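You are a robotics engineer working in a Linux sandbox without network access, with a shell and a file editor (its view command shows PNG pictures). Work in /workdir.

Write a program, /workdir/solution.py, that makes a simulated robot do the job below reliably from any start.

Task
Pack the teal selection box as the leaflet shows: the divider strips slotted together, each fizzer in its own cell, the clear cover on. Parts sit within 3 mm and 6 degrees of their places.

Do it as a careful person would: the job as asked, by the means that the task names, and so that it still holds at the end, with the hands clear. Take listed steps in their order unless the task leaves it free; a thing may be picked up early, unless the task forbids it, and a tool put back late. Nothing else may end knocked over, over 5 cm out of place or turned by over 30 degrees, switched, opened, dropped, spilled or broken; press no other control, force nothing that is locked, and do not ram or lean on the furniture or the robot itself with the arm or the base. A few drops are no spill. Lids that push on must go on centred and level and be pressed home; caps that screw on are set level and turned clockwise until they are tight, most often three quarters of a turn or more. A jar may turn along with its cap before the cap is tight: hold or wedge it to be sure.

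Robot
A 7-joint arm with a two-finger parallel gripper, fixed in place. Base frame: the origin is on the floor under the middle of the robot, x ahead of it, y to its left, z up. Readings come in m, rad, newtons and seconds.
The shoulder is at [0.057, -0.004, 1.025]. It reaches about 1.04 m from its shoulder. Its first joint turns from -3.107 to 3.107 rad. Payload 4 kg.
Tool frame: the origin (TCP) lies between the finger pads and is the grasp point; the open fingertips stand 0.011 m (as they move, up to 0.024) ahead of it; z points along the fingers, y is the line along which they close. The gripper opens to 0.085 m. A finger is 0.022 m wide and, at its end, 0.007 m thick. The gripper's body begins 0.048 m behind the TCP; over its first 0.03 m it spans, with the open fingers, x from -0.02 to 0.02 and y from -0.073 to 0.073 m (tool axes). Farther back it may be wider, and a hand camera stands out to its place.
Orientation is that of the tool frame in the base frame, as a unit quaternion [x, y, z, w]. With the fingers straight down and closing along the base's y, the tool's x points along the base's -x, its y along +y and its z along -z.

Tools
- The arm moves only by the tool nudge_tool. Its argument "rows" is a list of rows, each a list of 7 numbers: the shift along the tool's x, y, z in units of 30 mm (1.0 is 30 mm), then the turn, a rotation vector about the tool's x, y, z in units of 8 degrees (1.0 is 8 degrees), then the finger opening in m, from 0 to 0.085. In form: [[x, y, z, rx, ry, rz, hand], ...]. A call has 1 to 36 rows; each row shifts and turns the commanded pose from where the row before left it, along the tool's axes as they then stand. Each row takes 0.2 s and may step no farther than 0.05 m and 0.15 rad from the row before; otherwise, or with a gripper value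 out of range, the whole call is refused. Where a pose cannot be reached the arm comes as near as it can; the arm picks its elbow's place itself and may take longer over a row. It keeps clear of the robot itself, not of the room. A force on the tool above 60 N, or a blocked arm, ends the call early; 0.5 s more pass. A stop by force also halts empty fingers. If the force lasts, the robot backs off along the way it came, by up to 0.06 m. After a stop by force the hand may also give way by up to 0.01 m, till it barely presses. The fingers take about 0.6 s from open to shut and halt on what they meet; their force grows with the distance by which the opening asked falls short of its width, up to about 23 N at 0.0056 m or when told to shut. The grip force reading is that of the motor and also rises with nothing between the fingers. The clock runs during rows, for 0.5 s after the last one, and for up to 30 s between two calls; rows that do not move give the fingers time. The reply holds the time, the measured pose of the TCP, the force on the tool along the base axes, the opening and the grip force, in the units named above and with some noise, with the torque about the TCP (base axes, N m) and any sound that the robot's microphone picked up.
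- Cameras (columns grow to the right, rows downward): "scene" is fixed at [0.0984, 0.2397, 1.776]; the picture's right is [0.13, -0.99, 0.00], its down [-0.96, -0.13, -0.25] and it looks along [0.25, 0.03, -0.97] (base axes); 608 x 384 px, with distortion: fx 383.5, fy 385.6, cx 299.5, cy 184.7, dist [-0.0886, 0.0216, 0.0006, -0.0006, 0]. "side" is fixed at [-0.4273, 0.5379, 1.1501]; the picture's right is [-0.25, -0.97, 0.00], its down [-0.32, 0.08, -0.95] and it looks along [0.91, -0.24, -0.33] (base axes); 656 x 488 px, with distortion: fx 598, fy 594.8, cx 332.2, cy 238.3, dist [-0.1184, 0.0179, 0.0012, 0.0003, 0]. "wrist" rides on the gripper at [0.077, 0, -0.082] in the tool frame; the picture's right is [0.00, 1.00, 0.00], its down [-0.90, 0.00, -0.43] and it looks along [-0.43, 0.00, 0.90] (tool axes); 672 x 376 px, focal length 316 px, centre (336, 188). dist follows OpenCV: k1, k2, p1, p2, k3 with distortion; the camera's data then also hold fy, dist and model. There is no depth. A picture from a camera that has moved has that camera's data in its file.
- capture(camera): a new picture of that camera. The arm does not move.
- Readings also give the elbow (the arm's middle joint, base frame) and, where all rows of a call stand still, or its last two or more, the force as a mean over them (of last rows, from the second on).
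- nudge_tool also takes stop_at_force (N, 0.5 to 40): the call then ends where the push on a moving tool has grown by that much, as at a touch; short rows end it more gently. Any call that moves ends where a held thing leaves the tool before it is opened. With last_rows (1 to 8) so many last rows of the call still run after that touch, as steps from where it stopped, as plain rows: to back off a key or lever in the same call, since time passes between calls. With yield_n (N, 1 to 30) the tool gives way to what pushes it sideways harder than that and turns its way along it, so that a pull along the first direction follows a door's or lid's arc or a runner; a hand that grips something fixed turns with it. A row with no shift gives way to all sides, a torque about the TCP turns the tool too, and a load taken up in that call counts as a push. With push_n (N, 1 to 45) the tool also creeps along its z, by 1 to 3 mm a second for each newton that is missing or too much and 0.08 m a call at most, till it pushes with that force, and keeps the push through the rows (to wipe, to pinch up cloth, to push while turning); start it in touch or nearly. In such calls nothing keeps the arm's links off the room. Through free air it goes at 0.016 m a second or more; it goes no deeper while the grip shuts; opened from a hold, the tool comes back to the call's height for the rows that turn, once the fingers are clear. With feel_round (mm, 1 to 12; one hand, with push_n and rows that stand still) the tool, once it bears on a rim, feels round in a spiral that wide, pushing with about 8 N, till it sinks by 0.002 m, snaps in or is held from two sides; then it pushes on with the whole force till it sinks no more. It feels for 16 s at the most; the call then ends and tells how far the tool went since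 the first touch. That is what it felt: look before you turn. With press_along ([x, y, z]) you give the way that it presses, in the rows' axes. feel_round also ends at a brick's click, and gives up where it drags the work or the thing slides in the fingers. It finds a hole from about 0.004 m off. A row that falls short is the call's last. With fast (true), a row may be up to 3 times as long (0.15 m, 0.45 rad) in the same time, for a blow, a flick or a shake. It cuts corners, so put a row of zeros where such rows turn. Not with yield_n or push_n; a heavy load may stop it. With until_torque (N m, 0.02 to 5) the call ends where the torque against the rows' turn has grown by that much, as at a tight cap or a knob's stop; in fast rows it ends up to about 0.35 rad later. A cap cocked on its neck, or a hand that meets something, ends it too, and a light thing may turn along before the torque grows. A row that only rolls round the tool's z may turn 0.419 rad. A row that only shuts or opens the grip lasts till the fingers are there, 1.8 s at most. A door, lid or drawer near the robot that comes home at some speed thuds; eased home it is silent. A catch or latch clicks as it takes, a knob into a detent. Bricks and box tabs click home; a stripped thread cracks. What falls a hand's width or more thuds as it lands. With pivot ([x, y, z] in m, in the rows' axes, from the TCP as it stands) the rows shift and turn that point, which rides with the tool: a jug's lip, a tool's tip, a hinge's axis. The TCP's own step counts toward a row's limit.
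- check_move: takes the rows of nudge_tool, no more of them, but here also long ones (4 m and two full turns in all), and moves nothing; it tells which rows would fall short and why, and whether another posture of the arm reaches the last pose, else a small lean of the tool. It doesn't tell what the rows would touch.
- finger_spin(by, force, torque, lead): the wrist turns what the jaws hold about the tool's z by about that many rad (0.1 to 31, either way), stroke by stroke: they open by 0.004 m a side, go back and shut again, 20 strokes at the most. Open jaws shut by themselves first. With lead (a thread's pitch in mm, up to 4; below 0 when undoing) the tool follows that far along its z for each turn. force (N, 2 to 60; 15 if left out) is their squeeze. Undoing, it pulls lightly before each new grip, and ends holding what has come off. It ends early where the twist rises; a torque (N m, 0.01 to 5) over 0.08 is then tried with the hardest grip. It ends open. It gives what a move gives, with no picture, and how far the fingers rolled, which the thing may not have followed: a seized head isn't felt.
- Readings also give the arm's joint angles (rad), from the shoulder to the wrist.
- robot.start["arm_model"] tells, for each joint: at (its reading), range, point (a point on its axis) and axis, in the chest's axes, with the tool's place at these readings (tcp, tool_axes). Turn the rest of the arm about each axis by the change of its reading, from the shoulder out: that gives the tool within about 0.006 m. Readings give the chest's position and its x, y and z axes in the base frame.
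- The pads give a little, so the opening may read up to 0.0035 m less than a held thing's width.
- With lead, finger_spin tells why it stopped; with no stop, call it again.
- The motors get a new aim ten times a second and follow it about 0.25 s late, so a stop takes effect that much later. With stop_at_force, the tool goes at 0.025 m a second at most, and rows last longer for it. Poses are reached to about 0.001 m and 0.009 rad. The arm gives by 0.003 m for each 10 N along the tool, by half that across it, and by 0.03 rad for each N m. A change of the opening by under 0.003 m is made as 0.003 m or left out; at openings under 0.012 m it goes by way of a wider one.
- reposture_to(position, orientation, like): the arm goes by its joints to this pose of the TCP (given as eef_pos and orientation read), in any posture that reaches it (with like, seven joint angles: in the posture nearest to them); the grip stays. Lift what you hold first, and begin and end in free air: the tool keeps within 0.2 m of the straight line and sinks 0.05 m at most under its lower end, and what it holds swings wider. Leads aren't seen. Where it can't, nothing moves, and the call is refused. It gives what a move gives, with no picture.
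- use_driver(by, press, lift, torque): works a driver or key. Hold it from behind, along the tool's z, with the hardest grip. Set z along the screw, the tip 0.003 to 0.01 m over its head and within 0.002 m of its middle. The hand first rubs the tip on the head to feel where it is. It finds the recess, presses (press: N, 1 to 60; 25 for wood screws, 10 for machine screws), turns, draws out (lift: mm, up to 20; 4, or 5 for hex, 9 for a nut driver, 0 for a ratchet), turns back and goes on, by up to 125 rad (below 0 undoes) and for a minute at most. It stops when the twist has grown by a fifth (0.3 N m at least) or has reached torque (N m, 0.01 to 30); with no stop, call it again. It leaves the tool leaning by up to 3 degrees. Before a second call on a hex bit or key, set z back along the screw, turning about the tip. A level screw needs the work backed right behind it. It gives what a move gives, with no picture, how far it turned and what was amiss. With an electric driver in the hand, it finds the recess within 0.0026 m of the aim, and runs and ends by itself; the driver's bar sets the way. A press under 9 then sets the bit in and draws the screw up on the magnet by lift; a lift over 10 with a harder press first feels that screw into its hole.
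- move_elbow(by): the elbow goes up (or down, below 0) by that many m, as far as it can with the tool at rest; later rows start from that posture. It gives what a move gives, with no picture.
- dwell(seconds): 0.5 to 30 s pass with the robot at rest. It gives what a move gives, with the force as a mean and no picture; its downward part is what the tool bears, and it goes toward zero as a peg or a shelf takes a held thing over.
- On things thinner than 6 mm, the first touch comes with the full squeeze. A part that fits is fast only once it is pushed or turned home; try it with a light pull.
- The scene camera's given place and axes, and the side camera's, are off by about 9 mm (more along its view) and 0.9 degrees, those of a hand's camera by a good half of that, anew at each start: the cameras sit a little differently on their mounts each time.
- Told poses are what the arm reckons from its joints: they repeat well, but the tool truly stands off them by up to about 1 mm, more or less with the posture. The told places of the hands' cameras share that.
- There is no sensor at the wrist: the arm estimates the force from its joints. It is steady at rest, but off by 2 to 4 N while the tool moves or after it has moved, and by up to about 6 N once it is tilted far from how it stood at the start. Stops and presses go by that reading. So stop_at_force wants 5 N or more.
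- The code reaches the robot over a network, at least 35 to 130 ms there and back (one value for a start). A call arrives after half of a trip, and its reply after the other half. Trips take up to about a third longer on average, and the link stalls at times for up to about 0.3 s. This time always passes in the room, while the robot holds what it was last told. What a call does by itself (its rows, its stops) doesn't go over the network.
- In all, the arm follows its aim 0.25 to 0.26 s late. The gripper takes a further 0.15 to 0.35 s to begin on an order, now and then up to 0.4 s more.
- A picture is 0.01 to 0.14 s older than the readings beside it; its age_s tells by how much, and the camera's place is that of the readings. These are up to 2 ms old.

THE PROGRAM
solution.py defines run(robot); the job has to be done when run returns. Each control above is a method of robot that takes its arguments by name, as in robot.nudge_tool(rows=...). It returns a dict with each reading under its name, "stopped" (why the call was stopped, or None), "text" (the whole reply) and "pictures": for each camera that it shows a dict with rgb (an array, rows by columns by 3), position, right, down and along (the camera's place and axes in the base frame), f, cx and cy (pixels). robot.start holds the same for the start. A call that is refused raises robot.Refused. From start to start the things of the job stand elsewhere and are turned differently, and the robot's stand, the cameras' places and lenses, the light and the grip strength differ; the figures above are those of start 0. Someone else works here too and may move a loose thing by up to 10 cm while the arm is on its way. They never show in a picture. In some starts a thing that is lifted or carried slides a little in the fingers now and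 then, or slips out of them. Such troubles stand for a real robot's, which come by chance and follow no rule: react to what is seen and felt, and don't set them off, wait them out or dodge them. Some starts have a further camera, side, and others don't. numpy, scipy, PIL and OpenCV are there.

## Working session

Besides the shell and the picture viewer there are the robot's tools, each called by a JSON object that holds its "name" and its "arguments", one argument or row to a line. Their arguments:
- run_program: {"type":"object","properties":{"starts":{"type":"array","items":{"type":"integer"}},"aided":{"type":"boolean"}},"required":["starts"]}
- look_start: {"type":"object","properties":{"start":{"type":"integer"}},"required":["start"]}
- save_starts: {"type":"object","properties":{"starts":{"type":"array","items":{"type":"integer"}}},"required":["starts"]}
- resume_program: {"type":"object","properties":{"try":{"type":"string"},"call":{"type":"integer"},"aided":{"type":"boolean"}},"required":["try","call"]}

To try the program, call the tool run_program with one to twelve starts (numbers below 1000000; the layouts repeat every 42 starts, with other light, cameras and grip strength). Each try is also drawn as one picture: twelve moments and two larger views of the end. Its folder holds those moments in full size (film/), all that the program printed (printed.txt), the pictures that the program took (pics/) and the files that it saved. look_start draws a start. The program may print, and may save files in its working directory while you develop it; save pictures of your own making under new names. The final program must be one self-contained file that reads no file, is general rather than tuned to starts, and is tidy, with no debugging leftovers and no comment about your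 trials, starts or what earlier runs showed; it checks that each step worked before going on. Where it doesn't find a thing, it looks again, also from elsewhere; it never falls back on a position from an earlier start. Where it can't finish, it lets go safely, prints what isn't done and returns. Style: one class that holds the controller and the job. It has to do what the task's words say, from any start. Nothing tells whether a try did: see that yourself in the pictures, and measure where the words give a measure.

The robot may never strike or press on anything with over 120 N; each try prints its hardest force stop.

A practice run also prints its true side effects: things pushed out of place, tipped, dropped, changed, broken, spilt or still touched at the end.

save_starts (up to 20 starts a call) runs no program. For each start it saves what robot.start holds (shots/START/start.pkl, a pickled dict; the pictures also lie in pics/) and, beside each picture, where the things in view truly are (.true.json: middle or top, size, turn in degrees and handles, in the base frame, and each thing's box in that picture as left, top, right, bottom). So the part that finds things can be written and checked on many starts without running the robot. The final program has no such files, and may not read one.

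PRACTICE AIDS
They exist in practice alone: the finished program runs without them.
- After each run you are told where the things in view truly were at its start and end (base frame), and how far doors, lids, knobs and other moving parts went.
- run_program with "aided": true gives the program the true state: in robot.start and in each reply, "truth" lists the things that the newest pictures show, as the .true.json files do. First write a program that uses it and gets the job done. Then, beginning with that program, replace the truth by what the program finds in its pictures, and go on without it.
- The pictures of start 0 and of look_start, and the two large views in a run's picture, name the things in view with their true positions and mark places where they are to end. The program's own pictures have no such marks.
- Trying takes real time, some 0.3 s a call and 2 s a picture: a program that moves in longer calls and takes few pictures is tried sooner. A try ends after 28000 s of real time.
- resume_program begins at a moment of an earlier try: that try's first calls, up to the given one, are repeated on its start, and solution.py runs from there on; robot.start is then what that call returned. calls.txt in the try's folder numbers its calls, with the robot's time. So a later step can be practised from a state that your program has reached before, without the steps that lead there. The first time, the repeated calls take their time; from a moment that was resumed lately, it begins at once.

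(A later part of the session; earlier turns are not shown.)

```bash
cd /workdir; sed -n 800,1200p solution.py
```

```text
        """Moves a held part, going on after a stop; false if it is lost on the way."""
        for _ in range(3):
            arrived = move(goal)
            if not self.holding() or arrived:
                return self.holding()
        raise RuntimeError("the arm could not carry the " + self.part.name)

    def release(self, opening):
        if self.part is not None:
            self.part.frame, self.part = self.tool @ self.held, None
        self.grip(opening)
        self.move(self.aimed @ pose(z=-0.035), step=0.01)

    def put_down(self, goal, opening):
        """Carries the held part over a pose of the tool, lowers it until it touches and lets go."""
        if self.carry(shifted(goal, UP * 0.015), self.travel):
            self.move(goal, step=0.003, stop_at_force=7)
            self.release(opening)

    def best_place(self, part, held):
        """Of a part's equal places in the box, the one that the arm reaches best, after its cost."""
        places = [part.place @ spin for spin in part.turns]
        costs = [self.strain(tool) + 1000 * max(0.006 - self.back_gap(apply(tool, corners(hand_blocks(0.04)))), 0)
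                 + 0.35 * abs(wrap(yaw_of(self.box @ place) - yaw_of(part.frame)))
                 for place in places for tool in [self.box @ place @ inverse(held)]]
        return min(costs), places[np.argmin(costs)]

    def see_held(self, view):
        """Measures a strip or the cover in the fingers, and masks what a held part hides."""
        part = self.part
        if part not in self.fizzers:
            axes = pose(yaw=heading_of(view.tool))
            frame, share = self.refit(part, [view], view.tool @ self.held, part.play, (8, 5, 3, 3), axes)
            if share > 0.5:
                self.held = inverse(view.tool) @ frame
        if part is not self.cover:
            self.blank(view, apply(view.tool @ self.held, part.points), 5)

    def bring(self, heights):
        """Takes the held part over its place, measuring it and the box at each height on the way down.

        Gives the tool's pose with the part in its place, or None if the part is lost."""
        level, unmoved, place = 0, False, self.best_place(self.part, self.held)[1]
        for _ in range(len(heights) + 6):
            goal = shifted(self.box @ place @ inverse(self.held), UP * heights[level])
            if not self.carry(goal, self.move if level else self.travel):
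                return None
            view, before = self.look(), self.box
            self.see_held(view)
            if not self.watch_box(view, level > 0 or unmoved):
                self.find_box()
                if not self.holding():
                    return None
                unmoved = np.linalg.norm(self.box[:3, 3] - before[:3, 3]) < 0.004
                place = self.best_place(self.part, self.held)[1]
                continue
            seat = self.box @ place @ inverse(self.held)
            level += np.linalg.norm(seat[:2, 3] - goal[:2, 3]) < 0.004
            if level == len(heights):
                return seat
        raise RuntimeError("the box could not be seen under the " + self.part.name)

    def ease_in(self, seat, swing, force):
        """Down to a seat, circling a little so that the held part finds its way in; gives the height left."""
        heights = np.arange(self.aimed[2, 3] - seat[2, 3], 0.002, -0.00035)
        way = [shifted(seat, (swing * np.cos(k), swing * np.sin(k), height)) for k, height in enumerate(heights)]
        self.follow(way + [shifted(seat, UP * height * MM) for height in (1.5, 1, 0, -1, -1.5, -1.5)], stop_at_force=force)
        return self.tool[2, 3] - seat[2, 3]

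    def misplacement(self, part):
        """How far a part is from the nearest of its places, in length and in angle."""
        errors = [inverse(self.box @ part.place @ spin) @ part.frame for spin in part.turns]
        error = min(errors, key=lambda error: abs(yaw_of(error)))
        angle = tilt_of(error) if len(errors) > 6 else np.linalg.norm(rotvec(error))
        return np.linalg.norm(error[:3, 3]), angle

    def view_round(self, point, distance, stands):
        """Pictures of a point from several (turn from facing the robot, lean) stands."""
        views = []
        for spin, lean in stands:
            self.travel(self.aim(point, distance, yaw_of(self.leaflet) + (spin - 90) * DEG, lean))
            views.append(self.look())
        return views

    # ------------------------------------------------------------------ seeing the strips

    def paleness(self, rgb):
        return ramp(np.linalg.norm(chroma(rgb) - self.white, axis=-1), 0.24, 0.04) * ramp(rgb.min(-1), 25, 50)

    def seek_whole_strip(self, strip, view, frame, reach):
        outline = block_outline(strip.points[[0, -1]], apply(inverse(frame), self.eye(view)[:3, 3]))
        return self.edges(view, frame, outline, lambda rgb: (contrast(self.balanced(rgb)), self.paleness(rgb)), reach, 0.5)

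    def seek_strip(self, strip, view, frame, reach):
        """Seeks the whole outline of a held or fallen strip, and the top edge of one that stands."""
        half, side = strip.length / 2, STRIP_THICK / 2
        if strip is self.part:
            outline = box_sides((half, side), -STRIP_HEIGHT, 0, apply(inverse(frame), self.eye(view)[:3, 3]))
            return self.edges(view, frame, outline, lambda rgb: (contrast(self.balanced(rgb)), white_cue(rgb)[1]), reach)
        if frame[2, 2] < 0.7:
            return self.seek_whole_strip(strip, view, frame, reach)
        stops = [-half, half]
        if strip.length == LONG:
            stops = np.sort(np.r_[stops, grid(PITCH[0] * np.arange(-1, 2), [-0.0026, 0.0026]).sum(1)])
        lines = []
        for a, b in np.reshape(stops, (-1, 2)):
            lines += [((a + 0.003, s * side, 0), (b - 0.003, s * side, 0), (0, s, 0), int((b - a) / 0.004)) for s in (1, -1)]
            lines += [((x, -side / 3, 0), (x, side / 3, 0), (s, 0, 0), 4) for x, s in ((a, -1), (b, 1))]
        return self.edges(view, frame, segments(lines), white_cue, reach)

    def find_rack(self):
        """Finds the strips on their board, by the pattern of their top edges."""
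        patches = [(strip.rack[0], strip.rack[1] + aside, strip.length / 2, 0.0015, weight / 4)
                   for strip in self.strips for aside, weight in ((0, 1), (0.008, -0.24), (-0.008, -0.24))]
        for across in (0.3, 0.2, 0.4, -0.3):
            point = self.box[:3, 3] + across * self.leaflet[:3, 0] - 0.04 * self.leaflet[:3, 1]
            view, = self.view_round(point, 0.36, [(0, 0.3)])
            self.blank(view, apply(self.box, corners([(*-TRAY, 0), (*TRAY, RIM)])), 3)
            rgb, free, places = self.plan_view(view, point, 0.25, BOARD + STRIP_HEIGHT, 0.0012)
            low = np.log(rgb.min(-1) + 20)
            ridge = ramp(low - cv2.morphologyEx(low, cv2.MORPH_OPEN, np.ones((6, 6))), 0.05, 0.35) * free
            score, self.rack = self.match(ridge, places, patches, yaw_of(self.leaflet) + np.arange(-24, 25, 1.5) * DEG)
            if score > 0.4:
                for strip in self.strips:
                    strip.frame = self.rack @ pose(*strip.rack)
                score, frame = self.spot_cover(view, point, 0.3, BOARD)
                self.cover.frame = frame if score > 0.45 else None
                return
        raise RuntimeError("the divider strips were not found")

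    def spot_strip(self, strip, view, middle):
        """The best score and pose of a pale bar of a strip's length."""
        fits, half = [], strip.length / 2
        for height in (0.012, 0.035):
            rgb, free, places = self.plan_view(view, middle, 0.22, height, 0.002)
            scores = self.paleness(rgb) ** 2 * free
            for width in (0.002, 0.005, 0.01):
                patches = [(0, 0, half, width, 1)] + [(0, s * (width + 0.005), half, 0.003, -0.4) for s in (1, -1)]
                patches += [(s * (half + 0.012), 0, 0.008, width, -0.1) for s in (1, -1)]
                fits.append(self.match(scores, places, patches, np.arange(0, 180, 2) * DEG))
        return max(fits, key=lambda fit: fit[0])

    def measure_strip(self, strip, views, spot, eye):
        """The best of all poses along the ray to a spot, with the slots on the side where they show, and its share."""
        ray = (spot[:3, 3] - eye) / (spot[2, 3] - eye[2])
        guesses = [shifted(spot, ray * (TABLE + height - spot[2, 3])) @ turn([0, pitch, 0])
                   @ pose(z=STRIP_HEIGHT / 2) @ rolled(roll)
                   for height, pitch, roll in grid((0.008, 0.02, 0.032, 0.044), (-0.2, 0, 0.2), np.arange(4) * 45 * DEG)]
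        fit = partial(self.fit, views, seek=partial(self.seek_whole_strip, strip), freedom=(0.01, 0.01, 0.01, 0.2, 0.1, 0.05))
        fits = sorted((fit(guess, reaches=(18, 12, 8)) for guess in guesses), key=lambda fit: -fit[1])
        frame, share = max((fit(frame, reaches=(12, 8, 5, 3, 3)) for frame, _ in fits[:8]), key=lambda fit: fit[1])
        slots = (grid(PITCH[0] * np.arange(-1, 2), [0], [-0.005]) if strip.length == LONG
                 else grid([0], [0], [0.005 - STRIP_HEIGHT]))
        across_slots = slots[:, None] + np.outer((-0.006, 0, 0.006), (1, 0, 0))

        def slots_shown(frame):
            colours = np.array([sample(view.rgb, self.project(view, apply(frame, across_slots))) for view in views])
            return np.linalg.norm(np.diff(colours, axis=2), axis=3).min(2).mean() + 4 * frame[2, 2]

        return max(frame, frame @ rolled(np.pi), key=slots_shown), share

    def find_strip(self, strip):
        """Finds a strip that has been moved or has fallen, however it rests."""
        def masked(views):
            for view in views:
                for other in self.strips:
                    if other is not strip:
                        self.blank(view, apply(self.box @ other.place if other.packed else other.frame, other.points), 3)
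            return views

        self.opening = WIDE
        for frame in (strip.frame, self.rack, self.box):
            point = np.r_[frame[:2, 3], TABLE + 0.02]
            top, = self.view_round(point, 0.33, [(0, 0.3)])
            if not self.watch_box(top, frame is not strip.frame):
                self.find_box()
            masked([top])
            self.blank(top, apply(self.leaflet, grid([-1, 1], [-0.004, 0.2], [0])), 3)
            for _ in range(3):
                score, spot = self.spot_strip(strip, top, point)
                if score < 0.35:
                    break
                views = self.view_round(spot[:3, 3], 0.22, [(-110, -0.1), (0, -0.1), (110, -0.1)])
                found, share = self.measure_strip(strip, masked(views), spot, self.eye(top)[:3, 3])
                if share > 0.66:
                    strip.frame = found
                    return
                self.blank(top, apply(spot, strip.points * (1, 3, 0)), 3)
        raise RuntimeError("the " + strip.name + " was not found")

    # ------------------------------------------------------------------ fitting the dividers

    def snags(self, tool, opening, strip):
        """How deep the fingertips would go into the table, the box, the rack or the other strips."""
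        across = np.outer((1, -1), opening / 2 + np.linspace(0, 0.007, 3)).ravel()
        tips = apply(tool, grid(np.linspace(-0.011, 0.011, 8), across, [finger_reach(opening)]))
        things = [(self.box, BOX_BLOCKS), (self.rack, RACK_BLOCKS)]
        things += [(other.frame, other.points[[0, -1]] * (1, 2, 1)) for other in self.strips if other is not strip]
        things += [] if self.cover.frame is None else [(self.cover.frame, self.cover.points[[0, -1]] * (1.03, 1.05, 1))]
        return sum(max(0.0005 - gap(tips, *thing), 0) for thing in things)

    def on_rims(self, strip, roll):
        """The two like poses of a strip that bridges the half of the box that is filled last, its top rolled inward."""
        frame = turn([0, -roll, 0]) @ pose(z=STRIP_HEIGHT / 2, yaw=np.pi / 2)
        near_side = -np.sign(self.box[:2, 1] @ self.box[:2, 3])
        frame = shifted(frame, (0.062, near_side * PITCH[1] / 2, RIM - apply(frame, strip.points)[:, 2].min()))
        return [self.box @ frame @ spin for spin in strip.turns]

    def set_on_rims(self, roll, opening):
        goal = min((frame @ inverse(self.held) for frame in self.on_rims(self.part, roll)), key=self.strain)
        self.put_down(shifted(goal, -UP * 0.001), opening)

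    def reach_strip(self, strip, options, opening):
        """Brings the fingers over the best of (cost, grasp in the strip's frame), measuring the strip on the way.

        Gives that grasp, or None if the strip isn't there."""
        def total(option):
            tool = strip.frame @ option[1]
            return option[0] + self.strain(tool) + self.crowding(tool, opening, strip)

        option = min(options, key=total)
        if total(option) > HOPELESS / 2:
            raise RuntimeError("the " + strip.name + " is out of the fingers' reach")
        self.opening = opening
        for move, back, up, doubt in ((self.travel, 0.02, 0.07, 0.006), (self.move, 0, 0.026, 0.002)):
            move(strip.frame @ option[1] @ pose(x=back, z=-up))
            freedom = (doubt, doubt, 0, 0, 0, 6 * doubt)
            frame, share = self.refit(strip, [self.look()], strip.frame, freedom, (8, 5, 3, 3), pose())
            if share < 0.5:
                return None
            strip.frame = frame
        return option[1]

    def take_standing(self, strip):
        """Takes a standing strip by its faces, and puts it in if its near end is then right under the camera.

        Otherwise it is stood on the box's rims for a better grip, or laid there if it is upside down."""
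        flipped = strip.frame[2, 2] < 0
        ends = (0.07, 0.034, 0.022)
        grasps = {(end, lean, k): rolled(np.pi * flipped) @ spin @ pinch(end - strip.length / 2, -0.0125, lean, 0)
                  for end in ends for lean in np.arange(0, 31, 5) * DEG for k, spin in enumerate(strip.turns)}
        options = [(2 * lean + 8 * (end != ends[0]) + (0 if flipped else self.best_place(strip, inverse(grasp))[0]), grasp)
                   for (end, lean, _), grasp in grasps.items()]
        grasp = self.reach_strip(strip, options, NARROW)
        if grasp is None or not self.take(strip, strip.frame @ grasp, STRIP_THICK):
            return
        if flipped:
            self.set_on_rims(-135 * DEG, SCOOP)
        elif any(grasp is other for key, other in grasps.items() if key[0] == ends[0]):
            self.insert_strip()
        else:
            self.set_on_rims(0, NARROW)

    def take_lying(self, strip):
        """Takes a lying strip by its edges and lays it across the box's rims, where a finger can get under it."""
        middle = strip.frame @ pose(z=-STRIP_HEIGHT / 2)
        level = pose(*middle[:3, 3], yaw_of(middle)) @ turn([0, -np.arcsin(middle[2, 0]), 0])
        _, across, up = apply(inverse(level) @ strip.frame, strip.points).T
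        options = []
        for along, (depth, cost), spin in product(np.arange(-0.4, 0.41, 0.05) * strip.length,
                                                  ((-0.0003, 2), (-0.004, 0)), strip.turns):
            grasp = inverse(strip.frame) @ level @ spin @ pinch(along, up.min() + depth, 0, np.ptp(across))
            after = min(self.strain(frame @ grasp) for frame in self.on_rims(strip, 90 * DEG))
            options.append((cost + after + 40 * abs(along), grasp))
        grasp = self.reach_strip(strip, options, np.ptp(across) + 0.008)
        if grasp is not None and self.take(strip, strip.frame @ grasp, np.ptp(across)):
            self.set_on_rims(90 * DEG, np.ptp(across) + 0.008)

    def scoop_up(self, strip):
        """Rolls a strip that lies on the rims into a grip by its faces, from under its top edge, and stands it there."""
        about_foot = pose(z=-STRIP_HEIGHT) @ turn([-np.sign(strip.frame[2, 1]) * 45 * DEG, 0, 0]) @ pose(z=STRIP_HEIGHT)
        near_row = apply(inverse(strip.frame), self.on_rims(strip, 90 * DEG)[0][:3, 3])[0]
        options = [(0, about_foot @ pose(near_row) @ spin @ pinch(0, -0.019, 0, 0)) for spin in strip.turns]
        grasp = self.reach_strip(strip, options, SCOOP)
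        if grasp is not None:
            tool, strip.frame = strip.frame @ grasp, strip.frame @ about_foot
            if self.take(strip, tool, STRIP_THICK):
                self.set_on_rims(0, NARROW)

    def move_strip(self, strip):
        """Takes a measured strip to its place, or a step nearer to standing free."""
        if abs(strip.frame[2, 1]) < 0.7:
            self.take_standing(strip)
        elif any(np.abs((strip.frame - frame) * (1, 1, 1, 20)).max() < 0.25 for frame in self.on_rims(strip, 90 * DEG)):
            self.scoop_up(strip)
        else:
            self.take_lying(strip)

    def insert_strip(self):
        """Lowers the held strip into its slots, trying again with a wider search if it meets an edge."""
        for swing in (0.0008, 0.0014, 0.002):
            seat = self.bring((0.07, 0.03))
            if seat is None:
                return
            self.move(shifted(seat, UP * 0.026))
            if self.ease_in(seat, swing, 10) < 0.008 or not self.holding():
                break
        self.release(NARROW)

    def check_strip(self, strip):
        """Measures a strip in the box from both sides; true if it is seated."""
        seat = self.box @ strip.place
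        heading = min((yaw_of(seat), yaw_of(seat) + np.pi), key=lambda a: abs(wrap(a - heading_of(self.tool))))
        views = []
        for aside in (-0.06, 0.06):
            self.travel(self.aim(seat[:3, 3], 0.1 + strip.length / 2, heading, 0.25, aside))
            views.append(self.look())
            if not self.watch_box(views[-1]):
                self.find_box()
        frame, share = self.refit(strip, views, self.box @ strip.place, (0.002, 0.002, 0.003, 0, 0.03, 0.02), (6, 4, 3, 3))
        if share < 0.5:
            return False
        strip.frame = frame
        length, angle = self.misplacement(strip)
        return length < 0.0025 and angle * strip.length < 0.003

    def pack_strip(self, strip):
        """Works on a strip until it is seen seated."""
        for _ in range(12):
            self.move_strip(strip)
            strip.packed = self.misplacement(strip)[0] < 0.012 and self.check_strip(strip)
            if strip.packed:
                return
            self.find_strip(strip)
        raise RuntimeError("the " + strip.name + " could not be seated")

    def fit_dividers(self):
        self.find_rack()
        for strip in self.strips:
            self.pack_strip(strip)

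    # ------------------------------------------------------------------ seeing the fizzers

    def tint(self, fizzer, rgb):
        """How far colours are from a fizzer's, which may be paler or deeper by the light."""
        seen = chroma(rgb) - self.white
        depth = np.clip(seen @ fizzer.colour / (fizzer.colour @ fizzer.colour), 0.78, 1.6)
        off = np.linalg.norm(seen - depth[..., None] * fizzer.colour, axis=-1) / (0.6 + 0.4 * depth)
        return off + 0.2 * ramp(rgb.max(-1), 55, 25)

    def seek_fizzer(self, fizzer, view, frame, reach):
        """Seeks the outline where rays from the middle last cross the edges of the fizzer's hull."""
        rings = fizzer.points.reshape(4, -1, 3)
        starts, ends = np.vstack([*rings, *rings[:-1]]), np.vstack([*np.roll(rings, 1, 1), *rings[1:]])
        angles = np.arange(72) * 5 * DEG + 0.01
        rays = np.c_[np.cos(angles), np.sin(angles)].astype(np.float32)
        across = rays[:, ::-1] * np.float32([1, -1])
        centre = self.project(view, frame[:3, 3])
        a, b = ((self.project(view, apply(frame, p)) - centre).T.astype(np.float32) for p in (starts, ends))
        share = across @ a / (across @ (a - b) + 1e-9)
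        outermost = np.where((share >= 0) & (share <= 1), rays @ a + share * (rays @ (b - a)), -1).argmax(1)
        tangents = (ends - starts)[outermost]
        points = starts[outermost] + share[np.arange(len(rays)), outermost, None] * tangents
        *found, visible = self.edges(view, frame, (points, tangents, points),
                                     lambda rgb: (contrast(rgb), 0.5 + 0.5 * ramp(self.tint(fizzer, rgb), 0.35, 0.1)), reach)
        if self.over_box(frame[:3, 3]):
            inside = inverse(self.box) @ frame
            points, eye = apply(inside, points), apply(inverse(self.box), self.eye(view)[:3, 3])
            at_rim = points + (eye - points) * (RIM - MM - points[:, 2:]) / (eye[2] - points[:, 2:])
            cell = (np.floor(inside[:2, 3] / PITCH) + 0.5) * PITCH
            visible &= (points[:, 2] > RIM) | np.all(np.abs(at_rim[:, :2] - cell) < PITCH / 2 - 0.002, axis=1)
        return *found, visible

    def mask_strips(self, view):
        """Hides the dividers' bright top edges, which would outshine the outline of a fizzer in a cell."""
        for strip in self.strips:
            self.blank(view, apply(self.box @ strip.place, strip.points[1::2]), 2)
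        return view

    def spot_fizzer(self, fizzer, view, middle, half):
        """Places where a patch of a fizzer's colour and size stands out, best first, after their scores.

        The sheen of the table has the square's colour, so the square also has to show an edge all round."""
        rgb, free, places = self.plan_view(view, middle, half, 0.024, 0.002)
        rgb = cv2.GaussianBlur(rgb, (0, 0), 0.8)
        like = ramp(self.tint(fizzer, rgb), 0.13, 0.05) * free
        radius = np.hypot(*np.mgrid[-17:18, -17:18]) * 0.002
        disc, ring = (part / part.sum() for part in (radius < 0.016, (radius > 0.026) & (radius < 0.034)))
        if fizzer.shape == "square":
            score = cv2.filter2D(like, -1, disc - 0.3 * ring) * enclosure(rgb) ** 3
        else:
            score = cv2.filter2D(like, -1, disc - 1.5 * ring)
        peaks = (score == cv2.dilate(score, np.ones((17, 17)))) & (score > 0.25)
        spots = sorted(zip(score[peaks], places[peaks]), key=lambda spot: -spot[0])
        return [(value, place) for value, place in spots if self.back_gap(place[None] - UP * 0.02) > 0.004]

    def fizzer_guesses(self, fizzer, point):
        """Poses in which a fizzer may rest at a point: upright, on its head, tilted, or on a side."""
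        period = 2 * np.pi / len(fizzer.turns)
        yaws = np.arange(0, period - 1e-6, period / np.ceil(period / (30.1 * DEG)))
        tilts = [(0, 0, 0), (np.pi, 0, 0), (0.35, 0, 0), (-0.35, 0, 0), (0, 0.35, 0), (0, -0.35, 0)]
        rolls = {"heart": (0, 125, -125), "egg": (90, -90)}.get(fizzer.shape, (fizzer.closing / DEG + 90,))
        return ([pose(*point) @ turn(tilt) @ pose(yaw=yaw) for yaw in yaws for tilt in tilts]
                + [pose(*point, yaw) @ turn([-np.pi / 2, 0, 0]) @ pose(yaw=roll * DEG)
                   for yaw in np.arange(12) * 30 * DEG for roll in rolls])

    def fizzer_fits(self, fizzer, views, point):
        """The best fits of all resting poses round a point, each with the share of its outline that is seen."""
        freedom = (0.004, 0.004, 0.004, 0.1, 0.1, 0.2)
        fits = [self.refit(fizzer, views, guess, freedom, (11, 7, 5)) for guess in self.fizzer_guesses(fizzer, point)]
        fits.sort(key=lambda fit: -fit[1])
```

```bash
cd /workdir; sed -n 1200,1582p solution.py
```

```text
        fits.sort(key=lambda fit: -fit[1])
        fits = [self.refit(fizzer, views, frame, freedom, (7, 5, 4, 4)) for frame, _ in fits[:10]]
        fits += [self.refit(fizzer, views, frame @ turn([0, np.pi, 0]), freedom, (7, 5, 4, 4)) for frame, _ in fits[:3]]
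        return [self.settle(fizzer, views, *fit) for fit in fits]

    def measure_fizzer(self, fizzer, views, point):
        """The pose and share of a fizzer near a point, sought from its colour's middle, then from the fits so far."""
        matrix = np.diag([0.01, 0.01, 0.1])
        vector = matrix @ point
        for view in views:
            eye = self.eye(view)[:3, 3]
            near = [spot for _, spot in self.spot_fizzer(fizzer, view, point, 0.06) if np.linalg.norm(spot - point) < 0.03]
            for spot in near[:1]:
                off_ray = np.eye(3) - np.outer(spot - eye, spot - eye) / np.sum((spot - eye) ** 2)
                matrix, vector = matrix + off_ray, vector + off_ray @ eye

        def merit(fit):
            foot = apply(fit[0], fizzer.points)[:, 2].min() - TABLE
            rests = (FLOOR,) if self.over_box(fit[0][:3, 3]) else (0, BOARD)
            return fit[1] + 0.03 * fit[0][2, 2] - 0.06 * ramp(np.abs(foot - np.array(rests)).min(), 0.001, 0.003)

        fits, middle = [], np.linalg.solve(matrix, vector)
        for _ in range(3):
            fits = sorted(fits + self.fizzer_fits(fizzer, views, middle), key=merit, reverse=True)
            if not 0.35 < fits[0][1] < 0.8:
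                break
            middle = np.mean([frame[:3, 3] for frame, _ in fits[:4]], axis=0)
            middle[2] = min(middle[2], TABLE + (RIM if self.over_box(middle) else BOARD / 2) + TALL / 2)
        return fits[0]

    def settle(self, fizzer, views, frame, share):
        """Fits a pose again with the fizzer's axis upright or level, if it is nearly so."""
        off = wrap(tilt_of(frame), np.pi / 2)
        if abs(off) > 9 * DEG:
            return frame, share
        axes = pose(yaw=np.arctan2(frame[1, 2], frame[0, 2]))
        roll = 0.1 if abs(frame[2, 2]) < 0.5 else 0
        start = nudged(frame, np.r_[0, 0, 0, -off * axes[:3, 1]])
        return self.refit(fizzer, views, start, (0.002, 0.002, 0.001, roll, 0, 0.05), (5, 4, 3), axes)

    def over_box(self, point):
        return np.all(np.abs(apply(inverse(self.box), point)[:2]) < TRAY)

    def survey_fizzers(self, point, distance=0.34):
        """Notes where the loose fizzers show in a picture over a point."""
        view, = self.view_round(point, distance, [(0, 0.3)])
        self.note_fizzers(view, point, distance)
        return view

    def note_fizzers(self, view, point, half):
        for fizzer in self.fizzers:
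            if not fizzer.packed:
                spots = [spot for score, spot in self.spot_fizzer(fizzer, view, point, half) if score > 0.5]
                if spots and (fizzer.spot is None or min(np.linalg.norm(np.array(spots) - fizzer.spot, axis=1)) > 0.02):
                    fizzer.spot = spots[0]

    def fizzer_leads(self, fizzer):
        """Places to look for a fizzer: where it was last, then what shows in pictures along the table."""
        if fizzer.spot is not None:
            yield np.r_[fizzer.spot[:2], TABLE + 0.024]
        for across, back in ((-0.27, -0.02), (-0.08, -0.06), (-0.4, -0.06), (-0.2, 0.04), (0.2, -0.04)):
            point = self.box[:3, 3] + across * self.leaflet[:3, 0] + back * self.leaflet[:3, 1]
            spots = self.spot_fizzer(fizzer, self.survey_fizzers(point), point, 0.34)
            yield from (spot for _, spot in spots[:2])

    def find_fizzer(self, fizzer):
        """Follows up each lead with pictures from three sides, until the fizzer's outline fits."""
        self.opening = WIDE
        for point in self.fizzer_leads(fizzer):
            top, = self.view_round(point, 0.19, [(0, 0.35)])
            spots = self.spot_fizzer(fizzer, top, point, 0.13)
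            if not spots:
                continue
            point = max(spots, key=lambda spot: spot[0] - 5 * np.linalg.norm(spot[1] - point))[1]
            self.note_fizzers(top, point, 0.13)
            views = [top] + self.view_round(point, 0.17, [(-70, -0.15), (70, -0.15)])
            frame, share = self.measure_fizzer(fizzer, [self.mask_strips(view) for view in views], point)
            if share > 0.62:
                fizzer.frame, fizzer.spot = frame, frame[:3, 3]
                return
        raise RuntimeError("the " + fizzer.name + " was not found")

    # ------------------------------------------------------------------ packing the fizzers

    def fizzer_grasps(self, fizzer):
        """Ways to take a fizzer where it rests: cost, tool pose, width, and whether it keeps its turn in the grip."""
        frame, rings = fizzer.frame, fizzer.points.reshape(4, -1, 3)
        surface = np.vstack([*np.linspace(rings[0], rings[1], 12), *rings[2:], *rings[::3] * (0.4, 0.4, 1)])
        if abs(frame[2, 2]) > 0.65:
            base = frame if frame[2, 2] > 0 else frame @ turn([0, np.pi, 0])
            headings = {round(fizzer.closing / DEG + 360 / len(fizzer.turns) * k + flip) % 360
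                        for k in range(len(fizzer.turns)) for flip in (90, 270)}
            stands = [(base, heading, True) for heading in headings]
            stands += [(pose(*frame[:3, 3]), heading, False) for heading in range(0, 360, 30)]
            depths = ((-0.0045, 0), (-0.007, 1.5), (-0.009, 3))
        else:
            base = pose(*frame[:3, 3], np.arctan2(frame[1, 2], frame[0, 2]))
            stands = [(base, heading, False) for heading in (0, 90, 180, 270)]
            depths = ((0.004, 0), (0.001, 0.5), (-0.004, 2), (-0.008, 3), (-0.01, 4))
        for base, heading, snug in stands:
            for lean in np.arange(-20, 56, 5) * DEG:
                tool = base @ hand_pose((0, 0, 0), heading * DEG, lean)
                x, y, z = apply(inverse(tool) @ frame, surface).T
                for depth, cost in depths:
                    grasp = tool @ pose(y=(y.max() + y.min()) / 2, z=depth - finger_reach(np.ptp(y)))
                    on_pads = np.r_[0, y[(np.abs(x) < 0.011) & (z < depth - MM)]]
                    yield (cost + abs(lean) + self.strain(grasp) + 12 * ramp(np.ptp(y) - np.ptp(on_pads), MM, 0.004),
                           grasp, np.ptp(y), snug and frame[2, 2] > 0)

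    def tilt_left(self, held, lean):
        """A cost for how a held fizzer would stand when let go at this lean of the hand."""
        tilt = tilt_of(hand_pose((0, 0, 0), 0, lean) @ held)
        return 2 * tilt + 6 * ramp(tilt, 25 * DEG, 45 * DEG) + 6 * ramp(tilt, 115 * DEG, 135 * DEG)

    def plan_grasp(self, fizzer):
        """The best grasp, for the pick as for what has to follow: pose, width, opening, and whether it suits the cell."""
        best = (np.inf,)
        for cost, grasp, width, snug in sorted(self.fizzer_grasps(fizzer), key=lambda option: option[0]):
            if cost > best[0]:
                break
            held = inverse(grasp) @ fizzer.frame
            direct = snug and held[2, 2] < -np.cos(32 * DEG)
            if direct:
                cost += self.best_place(fizzer, held)[0] + 4 * np.arccos(min(-held[2, 2], 1))
            else:
                cost += 8 + min(self.tilt_left(held, lean) for lean in SET_DOWN_LEANS)
            for room, tight in ((0.013, 0), (0.007, 0.7)):
                if cost + tight < best[0]:
                    total = cost + tight + self.crowding(grasp, width + room, fizzer)
                    best = min(best, (total, grasp, width, width + room, direct), key=lambda option: option[0])
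        if best[0] > HOPELESS / 2:
            raise RuntimeError("the " + fizzer.name + " is out of the fingers' reach")
        return best[1:]

    def bare_spots(self):
        """Places near the box where the red table top is bare, after the room around them."""
        point = self.box[:3, 3] - 0.08 * self.leaflet[:3, 0] - 0.07 * self.leaflet[:3, 1]
        rgb, free, places = self.plan_view(self.survey_fizzers(point), point, 0.2, 0, 0.003)
        bare = (chroma(cv2.GaussianBlur(rgb, (0, 0), 1))[..., 0] - self.white[0] > 0.5) & (free > 0.5)
        for fizzer in self.fizzers:
            if fizzer.spot is not None:
                bare &= np.linalg.norm(places[..., :2] - fizzer.spot[:2], axis=2) > 0.025
        room = cv2.distanceTransform(np.pad(bare, 1).astype(np.uint8), cv2.DIST_L2, 5)[1:-1:4, 1:-1:4] * 0.003
        roomy = np.argsort(-room, axis=None)[:30]
        return list(zip(room.ravel()[roomy], places[::4, ::4].reshape(-1, 3)[roomy]))

    def set_down(self, spots):
        """Puts the held fizzer on the table, turned as nearly upright as the hand can."""
        fizzer, options = self.part, []
        opening = self.reading["grip_width"] + 0.016
        for heading, lean in grid(np.arange(12) * 30 * DEG, SET_DOWN_LEANS):
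            tool = hand_pose((0, 0, 0), heading, lean)
            low = min(apply(tool @ self.held, fizzer.points)[:, 2].min(),
                      apply(tool, corners(hand_blocks(opening)))[:, 2].min() - BOARD - MM)
            for room, spot in spots:
                goal = shifted(tool, spot - (tool @ self.held)[:3, 3] * (1, 1, 0) - UP * low)
                options.append((self.tilt_left(self.held, lean) + self.strain(goal) + 6 * ramp(room, 0.05, 0.02)
                                + self.crowding(goal, opening, fizzer), goal))
        _, goal = min(options, key=lambda option: option[0])
        self.put_down(goal, opening)

    def slide_fizzer(self, fizzer, grasp, width):
        """Slides a fizzer that stands in its cell to its place, held lightly by its top."""
        if self.descend(fizzer, grasp):
            self.grip(width - 0.002)
            goal = self.box @ self.best_place(fizzer, self.held)[1] @ inverse(self.held)
            goal[2, 3] = self.aimed[2, 3]
            self.move(goal, goal, step=0.003, stop_at_force=10)
            fizzer.frame = self.tool @ self.held
        else:
            fizzer.misses.append(grasp)
        self.release(width + 0.007)

    def place_fizzer(self, width):
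        """Lowers the held fizzer into its cell as far as the fingers can go, and lets go."""
        self.held = self.held @ pose(yaw=self.part.twist)
        seat = self.bring([0.047])
        if seat is not None:
            tips = apply(seat, corners(hand_blocks(width)))[:, 2].min()
            goal = shifted(seat, UP * max(TABLE + RIM + 0.0007 - tips, 0))
            self.move(shifted(goal, UP * 0.03), shifted(goal, UP * 0.028), step=0.008)
            self.move(goal, goal, step=0.004, stop_at_force=7)
            if self.holding():
                self.release(width + 0.007)

    def move_fizzer(self, fizzer):
        """Takes a measured fizzer to its place, or a step nearer to standing free."""
        grasp, width, opening, direct = self.plan_grasp(fizzer)
        held = inverse(grasp) @ fizzer.frame
        spots = None if direct else self.bare_spots()
        self.opening = opening
        self.travel(grasp @ pose(z=-0.05))
        view = self.mask_strips(self.look())
        frame, share = self.refit(fizzer, [view], fizzer.frame, (0.001, 0.001, 0, 0, 0, 0.02), (5, 4, 3), pose())
        if share < 0.5:
            return
        fizzer.frame, grasp = frame, frame @ inverse(held)
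        if direct and self.in_cell(fizzer) and tilt_of(frame) < DEG and frame[2, 3] < TABLE + FLOOR + TALL / 2 + 0.004:
            self.slide_fizzer(fizzer, grasp, width)
        elif self.take(fizzer, grasp, width):
            if direct:
                self.place_fizzer(width)
            else:
                self.set_down(spots)

    def in_cell(self, fizzer):
        """Whether a fizzer was last known to be in or over its own cell."""
        return (fizzer.frame is not None
                and np.all(np.abs(apply(inverse(self.box @ fizzer.place), fizzer.frame[:3, 3])[:2]) < PITCH / 2))

    def view_cell(self, fizzer):
        """A picture from over a fizzer's cell, wherever the box is now."""
        self.opening = WIDE
        for _ in range(3):
            self.travel(self.aim((self.box @ fizzer.place)[:3, 3], 0.165, heading_of(self.tool), 0.35))
            view = self.look()
            if self.watch_box(view):
                return self.mask_strips(view)
            self.find_box()
        raise RuntimeError("the box could not be seen from above")

    def check_fizzer(self, fizzer):
        """Measures a fizzer in its cell; false if it doesn't stand there."""
        view = self.view_cell(fizzer)
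        place = self.box @ fizzer.place
        starts = [place] + [shifted(place, (spot - place[:3, 3]) * (1, 1, 0)) @ pose(yaw=yaw)
                            for _, spot in self.spot_fizzer(fizzer, view, place[:3, 3], 0.06)[:1] for yaw in (0, 0.3, -0.3)]
        frame, share = max((self.refit(fizzer, [view], start, (0.003, 0.003, 0, 0, 0, 0.1), (8, 5, 4, 3)) for start in starts),
                           key=lambda fit: fit[1])
        fizzer.frame, fizzer.spot = frame, frame[:3, 3]
        return share > 0.85

    def pack_fizzer(self, fizzer):
        """Works on a fizzer until it is seen well within 3 mm and 6 degrees of its place; true if it had to be moved."""
        for attempt in range(10):
            allowed = 0.8 if fizzer.packed or attempt > 3 else 0.62
            if not (self.in_cell(fizzer) and self.check_fizzer(fizzer)):
                self.find_fizzer(fizzer)
            length, angle = self.misplacement(fizzer)
            fizzer.packed = length < allowed * 0.003 and angle < allowed * 6 * DEG
            if fizzer.packed:
                return attempt > 0
            self.move_fizzer(fizzer)
            fizzer.spot = fizzer.frame[:3, 3]
        raise RuntimeError("the " + fizzer.name + " could not be put in its place")

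    def fill_cells(self):
        """Goes over all the fizzers until none needs moving."""
        for _ in range(4):
            if not any([self.pack_fizzer(fizzer) for fizzer in self.fizzers]):
                return
        raise RuntimeError("the fizzers did not stay in their places")

    # ------------------------------------------------------------------ the cover

    def ribbon_cue(self, rgb):
        tint = chroma(rgb) - self.white
        return rgb @ (0.3, -1.3, 1), ramp(tint[..., 0], 0.25, 0.45) * ramp(tint[..., 1], 0.06, 0.16)

    def seek_cover(self, cover, view, frame, reach):
        """Seeks the ribbon, and the faint haze that the clear walls lay over what is behind them."""
        eye = apply(inverse(frame), self.eye(view)[:3, 3])
        lines = [((x * RIBBON, y * 0.016, COVER_HEIGHT), (x * RIBBON, y * (COVER[1] - 0.003), COVER_HEIGHT), (x, 0, 0), 14)
                 for x, y in grid((1, -1), (1, -1))]
        ends = box_sides((RIBBON + 0.002, COVER[1] + 0.0008), 0, COVER_HEIGHT, eye, (1,))
        walls = box_sides(COVER, 0, COVER_HEIGHT, eye)
        found = [self.edges(view, frame, outline, cue, reach)
                 for outline, cue in ((segments(lines), self.ribbon_cue), (ends, self.ribbon_cue), (walls, haze_cue))]
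        return [np.concatenate(column) for column in zip(*found)]

    def spot_cover(self, view, middle, half, height):
        rgb, free, places = self.plan_view(view, middle, half, height + COVER_HEIGHT + 0.004, 0.002)
        patches = [(0, 0, RIBBON, 0.055, 0.6), (0, 0, 0.02, 0.008, 0.4)]
        patches += [(x, y, 0.006, 0.016, -0.25) for x, y in grid((0.017, -0.017), (0.04, -0.04))]
        score, frame = self.match(self.ribbon_cue(rgb)[1] * free, places, patches, np.arange(0, 180, 3) * DEG)
        return score, shifted(frame, -UP * (COVER_HEIGHT + 0.004))

    def find_cover(self):
        """Seeks the cover where it was last, then along the table, and measures it from three sides."""
        self.opening = WIDE
        points = [self.box[:3, 3] + across * self.leaflet[:3, 0] for across in (0.3, 0.15, 0.42, 0, -0.25)]
        for point in points if self.cover.frame is None else [self.cover.frame[:3, 3]] + points:
            view, = self.view_round(point, 0.36, [(0, 0.3)])
            score, frame = self.spot_cover(view, point, 0.3, BOARD)
            if score < 0.45:
                continue
            point = frame[:3, 3] + UP * COVER_HEIGHT
            views = self.view_round(point, 0.22, [(0, 0.35), (-80, 0.1), (80, 0.1)])
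            fits = [self.refit(self.cover, views, self.spot_cover(views[0], point, 0.1, height)[1],
                               (0.005, 0.005, 0.005, 0.05, 0.05, 0.05), (16, 10, 6, 4, 3)) for height in (BOARD, 0.02, 0.036)]
            frame, share = max(fits, key=lambda fit: fit[1])
            if share > 0.5:
                self.cover.frame = frame
                return
        raise RuntimeError("the cover was not found")

    def pick_cover(self):
        """Takes the cover by its bow, leaning enough for the camera to see its near end."""
        cover = self.cover
        grasps = [spin @ pinch(0, COVER_HEIGHT + 0.003, lean, BOW)
                  for spin, lean in product(cover.turns, np.arange(15, 46, 5) * DEG)]
        grasp = min(grasps, key=lambda grasp: self.strain(cover.frame @ grasp) + self.best_place(cover, inverse(grasp))[0]
                    + 2 * np.arccos(-grasp[2, 2]))
        self.opening = BOW + 0.016
        self.travel(cover.frame @ grasp @ pose(z=-0.05))
        frame, share = self.refit(cover, [self.look()], cover.frame, (0.002, 0.002, 0, 0, 0, 0.02), (6, 4, 3))
        if share < 0.45:
            return False
        cover.frame = frame
        return self.take(cover, frame @ grasp, BOW)

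    def seat_cover(self):
        """Lowers the held cover over the walls, centred and level, and presses it home."""
        for swing in (0.0008, 0.0016, 0.0025):
            seat = self.bring((0.065, 0.032))
            if seat is None:
                return
            self.move(shifted(seat, UP * 0.024))
            if self.ease_in(seat, swing, 12) < 0.003 or not self.holding():
                break
        self.release(BOW + 0.016)

    def check_cover(self):
        """Measures the cover on the box from two sides; true if it is seated."""
        seat = self.box @ self.cover.place
        views = self.view_round(seat[:3, 3] + UP * COVER_HEIGHT, 0.22, [(-60, 0), (60, 0)])
        frame, share = self.refit(self.cover, views, self.box @ self.cover.place,
                                  (0.003, 0.003, 0.003, 0.03, 0.03, 0.02), (8, 5, 4, 3))
        if share < 0.5:
            return False
        self.cover.frame = frame
        length, angle = self.misplacement(self.cover)
        return length < 0.0028 and angle < 1.5 * DEG

    def put_cover_on(self):
        """Seats the cover. One that has come down askew is put back, so that the fizzers can be checked again."""
        home = None
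        for _ in range(6):
            self.find_cover()
            fallen = self.over_box(self.cover.frame[:3, 3]) and home is not None
            if not fallen:
                home = self.cover.frame
            if not self.pick_cover():
                continue
            if fallen:
                goals = [home @ spin @ inverse(self.held) for spin in self.cover.turns]
                self.put_down(min(goals, key=self.strain), BOW + 0.016)
                if not self.over_box(self.cover.frame[:3, 3]):
                    self.fill_cells()
                continue
            self.seat_cover()
            self.cover.packed = self.check_cover()
            if self.cover.packed:
                return
        raise RuntimeError("the cover could not be seated")

    # ------------------------------------------------------------------ the job

    def let_go(self):
        """Puts whatever is still held back where it was taken, and takes the hand away."""
        if self.holding():
            self.travel(shifted(self.part.frame @ inverse(self.held), UP * 0.025))
            self.move(shifted(self.tool, -UP * 0.03), step=0.004, stop_at_force=7)
            self.release(self.reading["grip_width"] + 0.012)
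        self.move(shifted(self.tool, UP * max(TABLE + 0.22 - self.tool[2, 3], 0)))

    def run(self):
        try:
            self.take_stock()
            self.fit_dividers()
            self.fill_cells()
            self.put_cover_on()
            print("The box is packed.")
        except Exception as trouble:
            left = [part.name for part in (*self.strips, *self.fizzers, self.cover) if not part.packed]
            print(f"Stopped because {trouble}. Not in place: {', '.join(left)}.")
        with suppress(self.robot.Refused):
            self.let_go()


def run(robot):
    Packer(robot).run()
```

```bash
cd /workdir; ls runs/031_start154862/pics | head -8; ls runs/031_start154862/pics | wc -l; cat runs/031_start154862/pics/$(ls runs/031_start154862/pics | grep json | sed -n 10p); ls runs/031_start154862/film; ls dev; cat dev/final.py
```

```text
000_scene.json
000_scene.png
000_side.json
000_side.png
000_wrist.json
000_wrist.png
001_scene.json
001_scene.png
256
{"position": [0.7086, 0.3811, 1.0711], "right": [-0.6145, -0.7586, -0.2167], "down": [-0.7887, 0.5974, 0.145], "along": [0.0195, 0.2601, -0.9654], "f": 315.6, "cx": 336.0, "cy": 188.0, "age_s": 0.028}00_0s.png
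01_30s.png
02_52s.png
03_91s.png
04_132s.png
05_175s.png
06_256s.png
07_320s.png
08_450s.png
09_621s.png
10_690s.png
11_769s.png
base.py
build.sh
chk31.py
design.py
drops.py
dv.py
e1.py
e2.py
ed.py
endacc.py
expo.py
final.py
fitbox.py
fz.py
fz2.py
fz3.py
hooks.py
j1.py
jl.py
jm.py
jm2.py
leaf11.png
leaf12.png
leaf13.png
leaf14.png
lost.py
m.png
m1.png
m2.png
mont.py
mp.py
places.py
q0.npy
rp.py
shape.py
slides.py
sol.py
solution_clean1.py
t1.py
t10.py
t11.py
t12.py
t13.py
t14.py
t15.py
t16.py
t17.py
t18.py
t2.py
t20.py
t21.py
t22.py
t3.py
t30.py
t31.py
t32.py
t33.py
t34.py
t35.py
t4.py
t5.py
t6.py
t7.py
t8.py
t9.py
truth.py
v.py
vis.py
x_arm.py
x_cdrop.py
x_collect.py
x_drop.py
x_drop1.py
x_drop2.py
x_fdrop.py
x_flip.py
x_leaf.py
x_rel.py
x_tmp.py
"""builds the hook-free solution.py"""
import glob,re,ast
s=''.join(open(f).read() for f in sorted(glob.glob('/workdir/src/*.py')))
s=re.sub(r'\n *else:\n *self\.note\(.*(?=\n)','',s)
s=re.sub(r'\n *self\.note\(.*(?=\n)','',s)
assert 'self.note(' not in s
ast.parse(s); open('/workdir/solution.py','w').write(s)
print(len(s.split('\n')),'lines; longest',max(map(len,s.split('\n'))))
```

```bash
cd /workdir; cat > dev/m31.py <<'E'
import sys,glob,cv2,numpy as np,json
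d=sys.argv[1]; lo,hi=int(sys.argv[2]),int(sys.argv[3])
fs=sorted(glob.glob(d+'/pics/*_wrist.png'))
fs=[f for f in fs if lo<=int(f.split('/')[-1][:3])<hi]
W,H,C=224,125,9
ims=[]
for f in fs:
    im=cv2.resize(cv2.imread(f),(W,H),interpolation=cv2.INTER_AREA)
    cv2.putText(im,f.split('/')[-1][:3],(2,14),0,0.5,(0,255,255),2); ims.append(im)
while len(ims)%C: ims.append(np.zeros((H,W,3),np.uint8))
cv2.imwrite(sys.argv[4],np.vstack([np.hstack(ims[i:i+C]) for i in range(0,len(ims),C)]))
E
for d in runs/031_*; do echo $d $(ls $d/pics/*_wrist.png | wc -l) $(grep -c reposture $d/calls.txt); done
python3 dev/m31.py runs/031_start154862 0 200 dev/m1.png; python3 dev/m31.py runs/031_start619034 0 200 dev/m2.png;  python3 dev/m31.py runs/031_start502777 0 200 dev/m3.png; python3 dev/m31.py runs/031_start275540 0 200 dev/m4.png
```

```text
runs/031_start154862 125 0
runs/031_start275540 114 0
runs/031_start310007 107 1
runs/031_start421358 108 0
runs/031_start502777 131 0
runs/031_start57113 104 0
runs/031_start619034 136 0
runs/031_start688420 107 0
runs/031_start733905 110 1
runs/031_start846379 108 0
runs/031_start90211 111 0
runs/031_start963118 101 0
```

View /workdir/dev/m1.png

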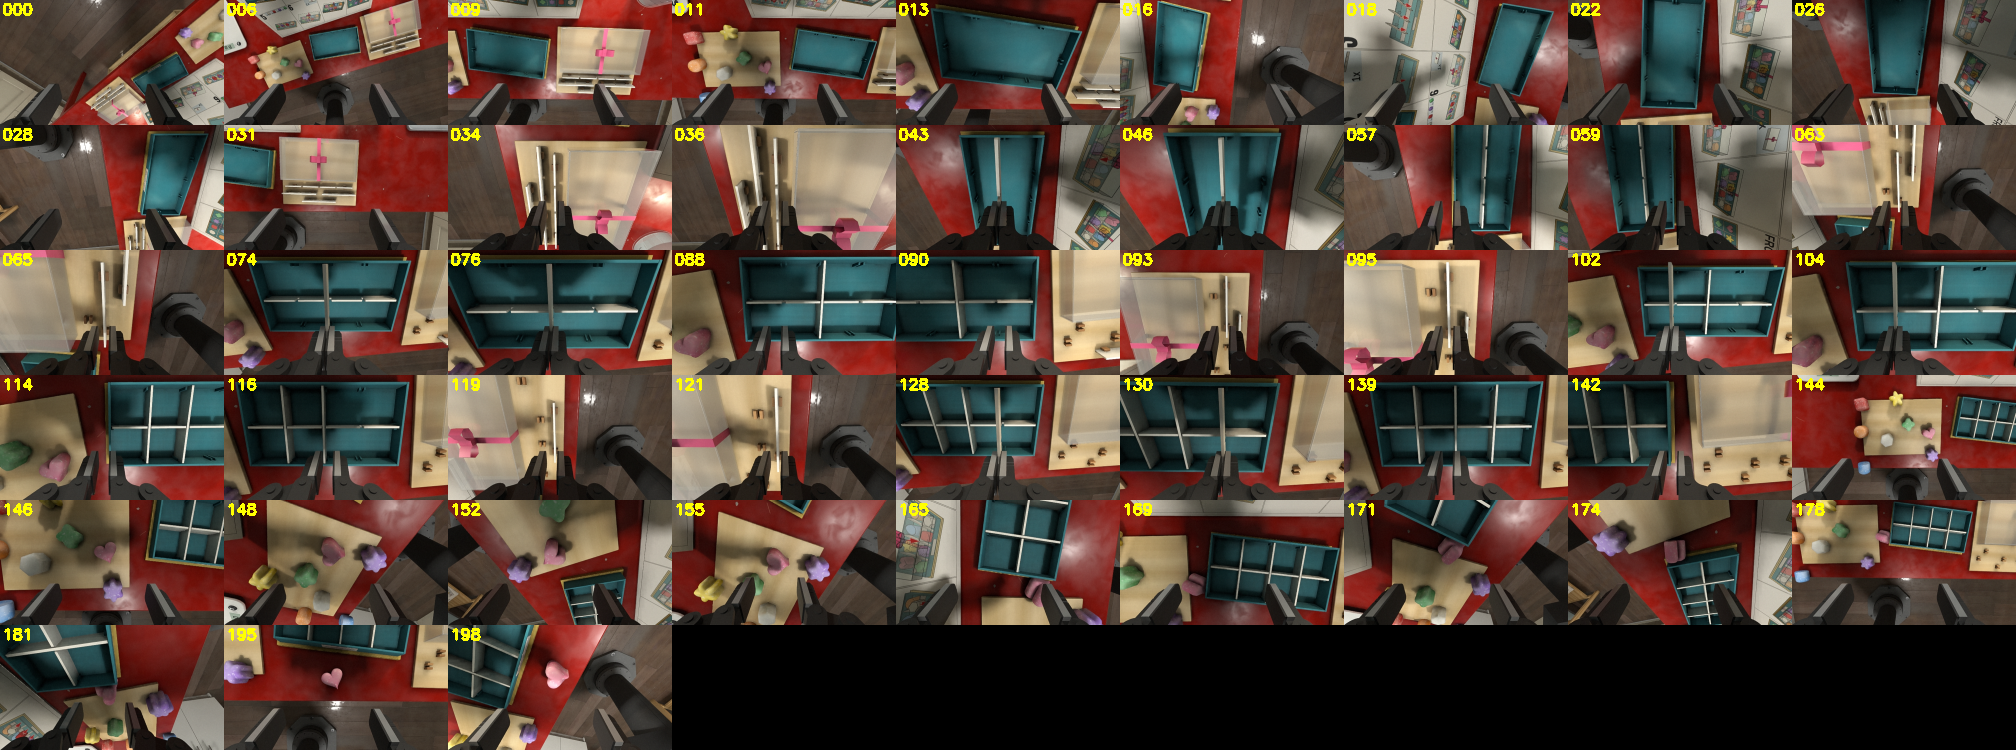

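```bash
cd /workdir; sed -i 's/W,H,C=224,125,9/W,H,C=168,94,12/' dev/m31.py; for s in 154862 619034 502777 275540 310007 421358 57113 688420 733905 846379 90211 963118; do python3 dev/m31.py runs/031_start$s 28 900 dev/m_$s.png; done
```

```text
(no output)
```

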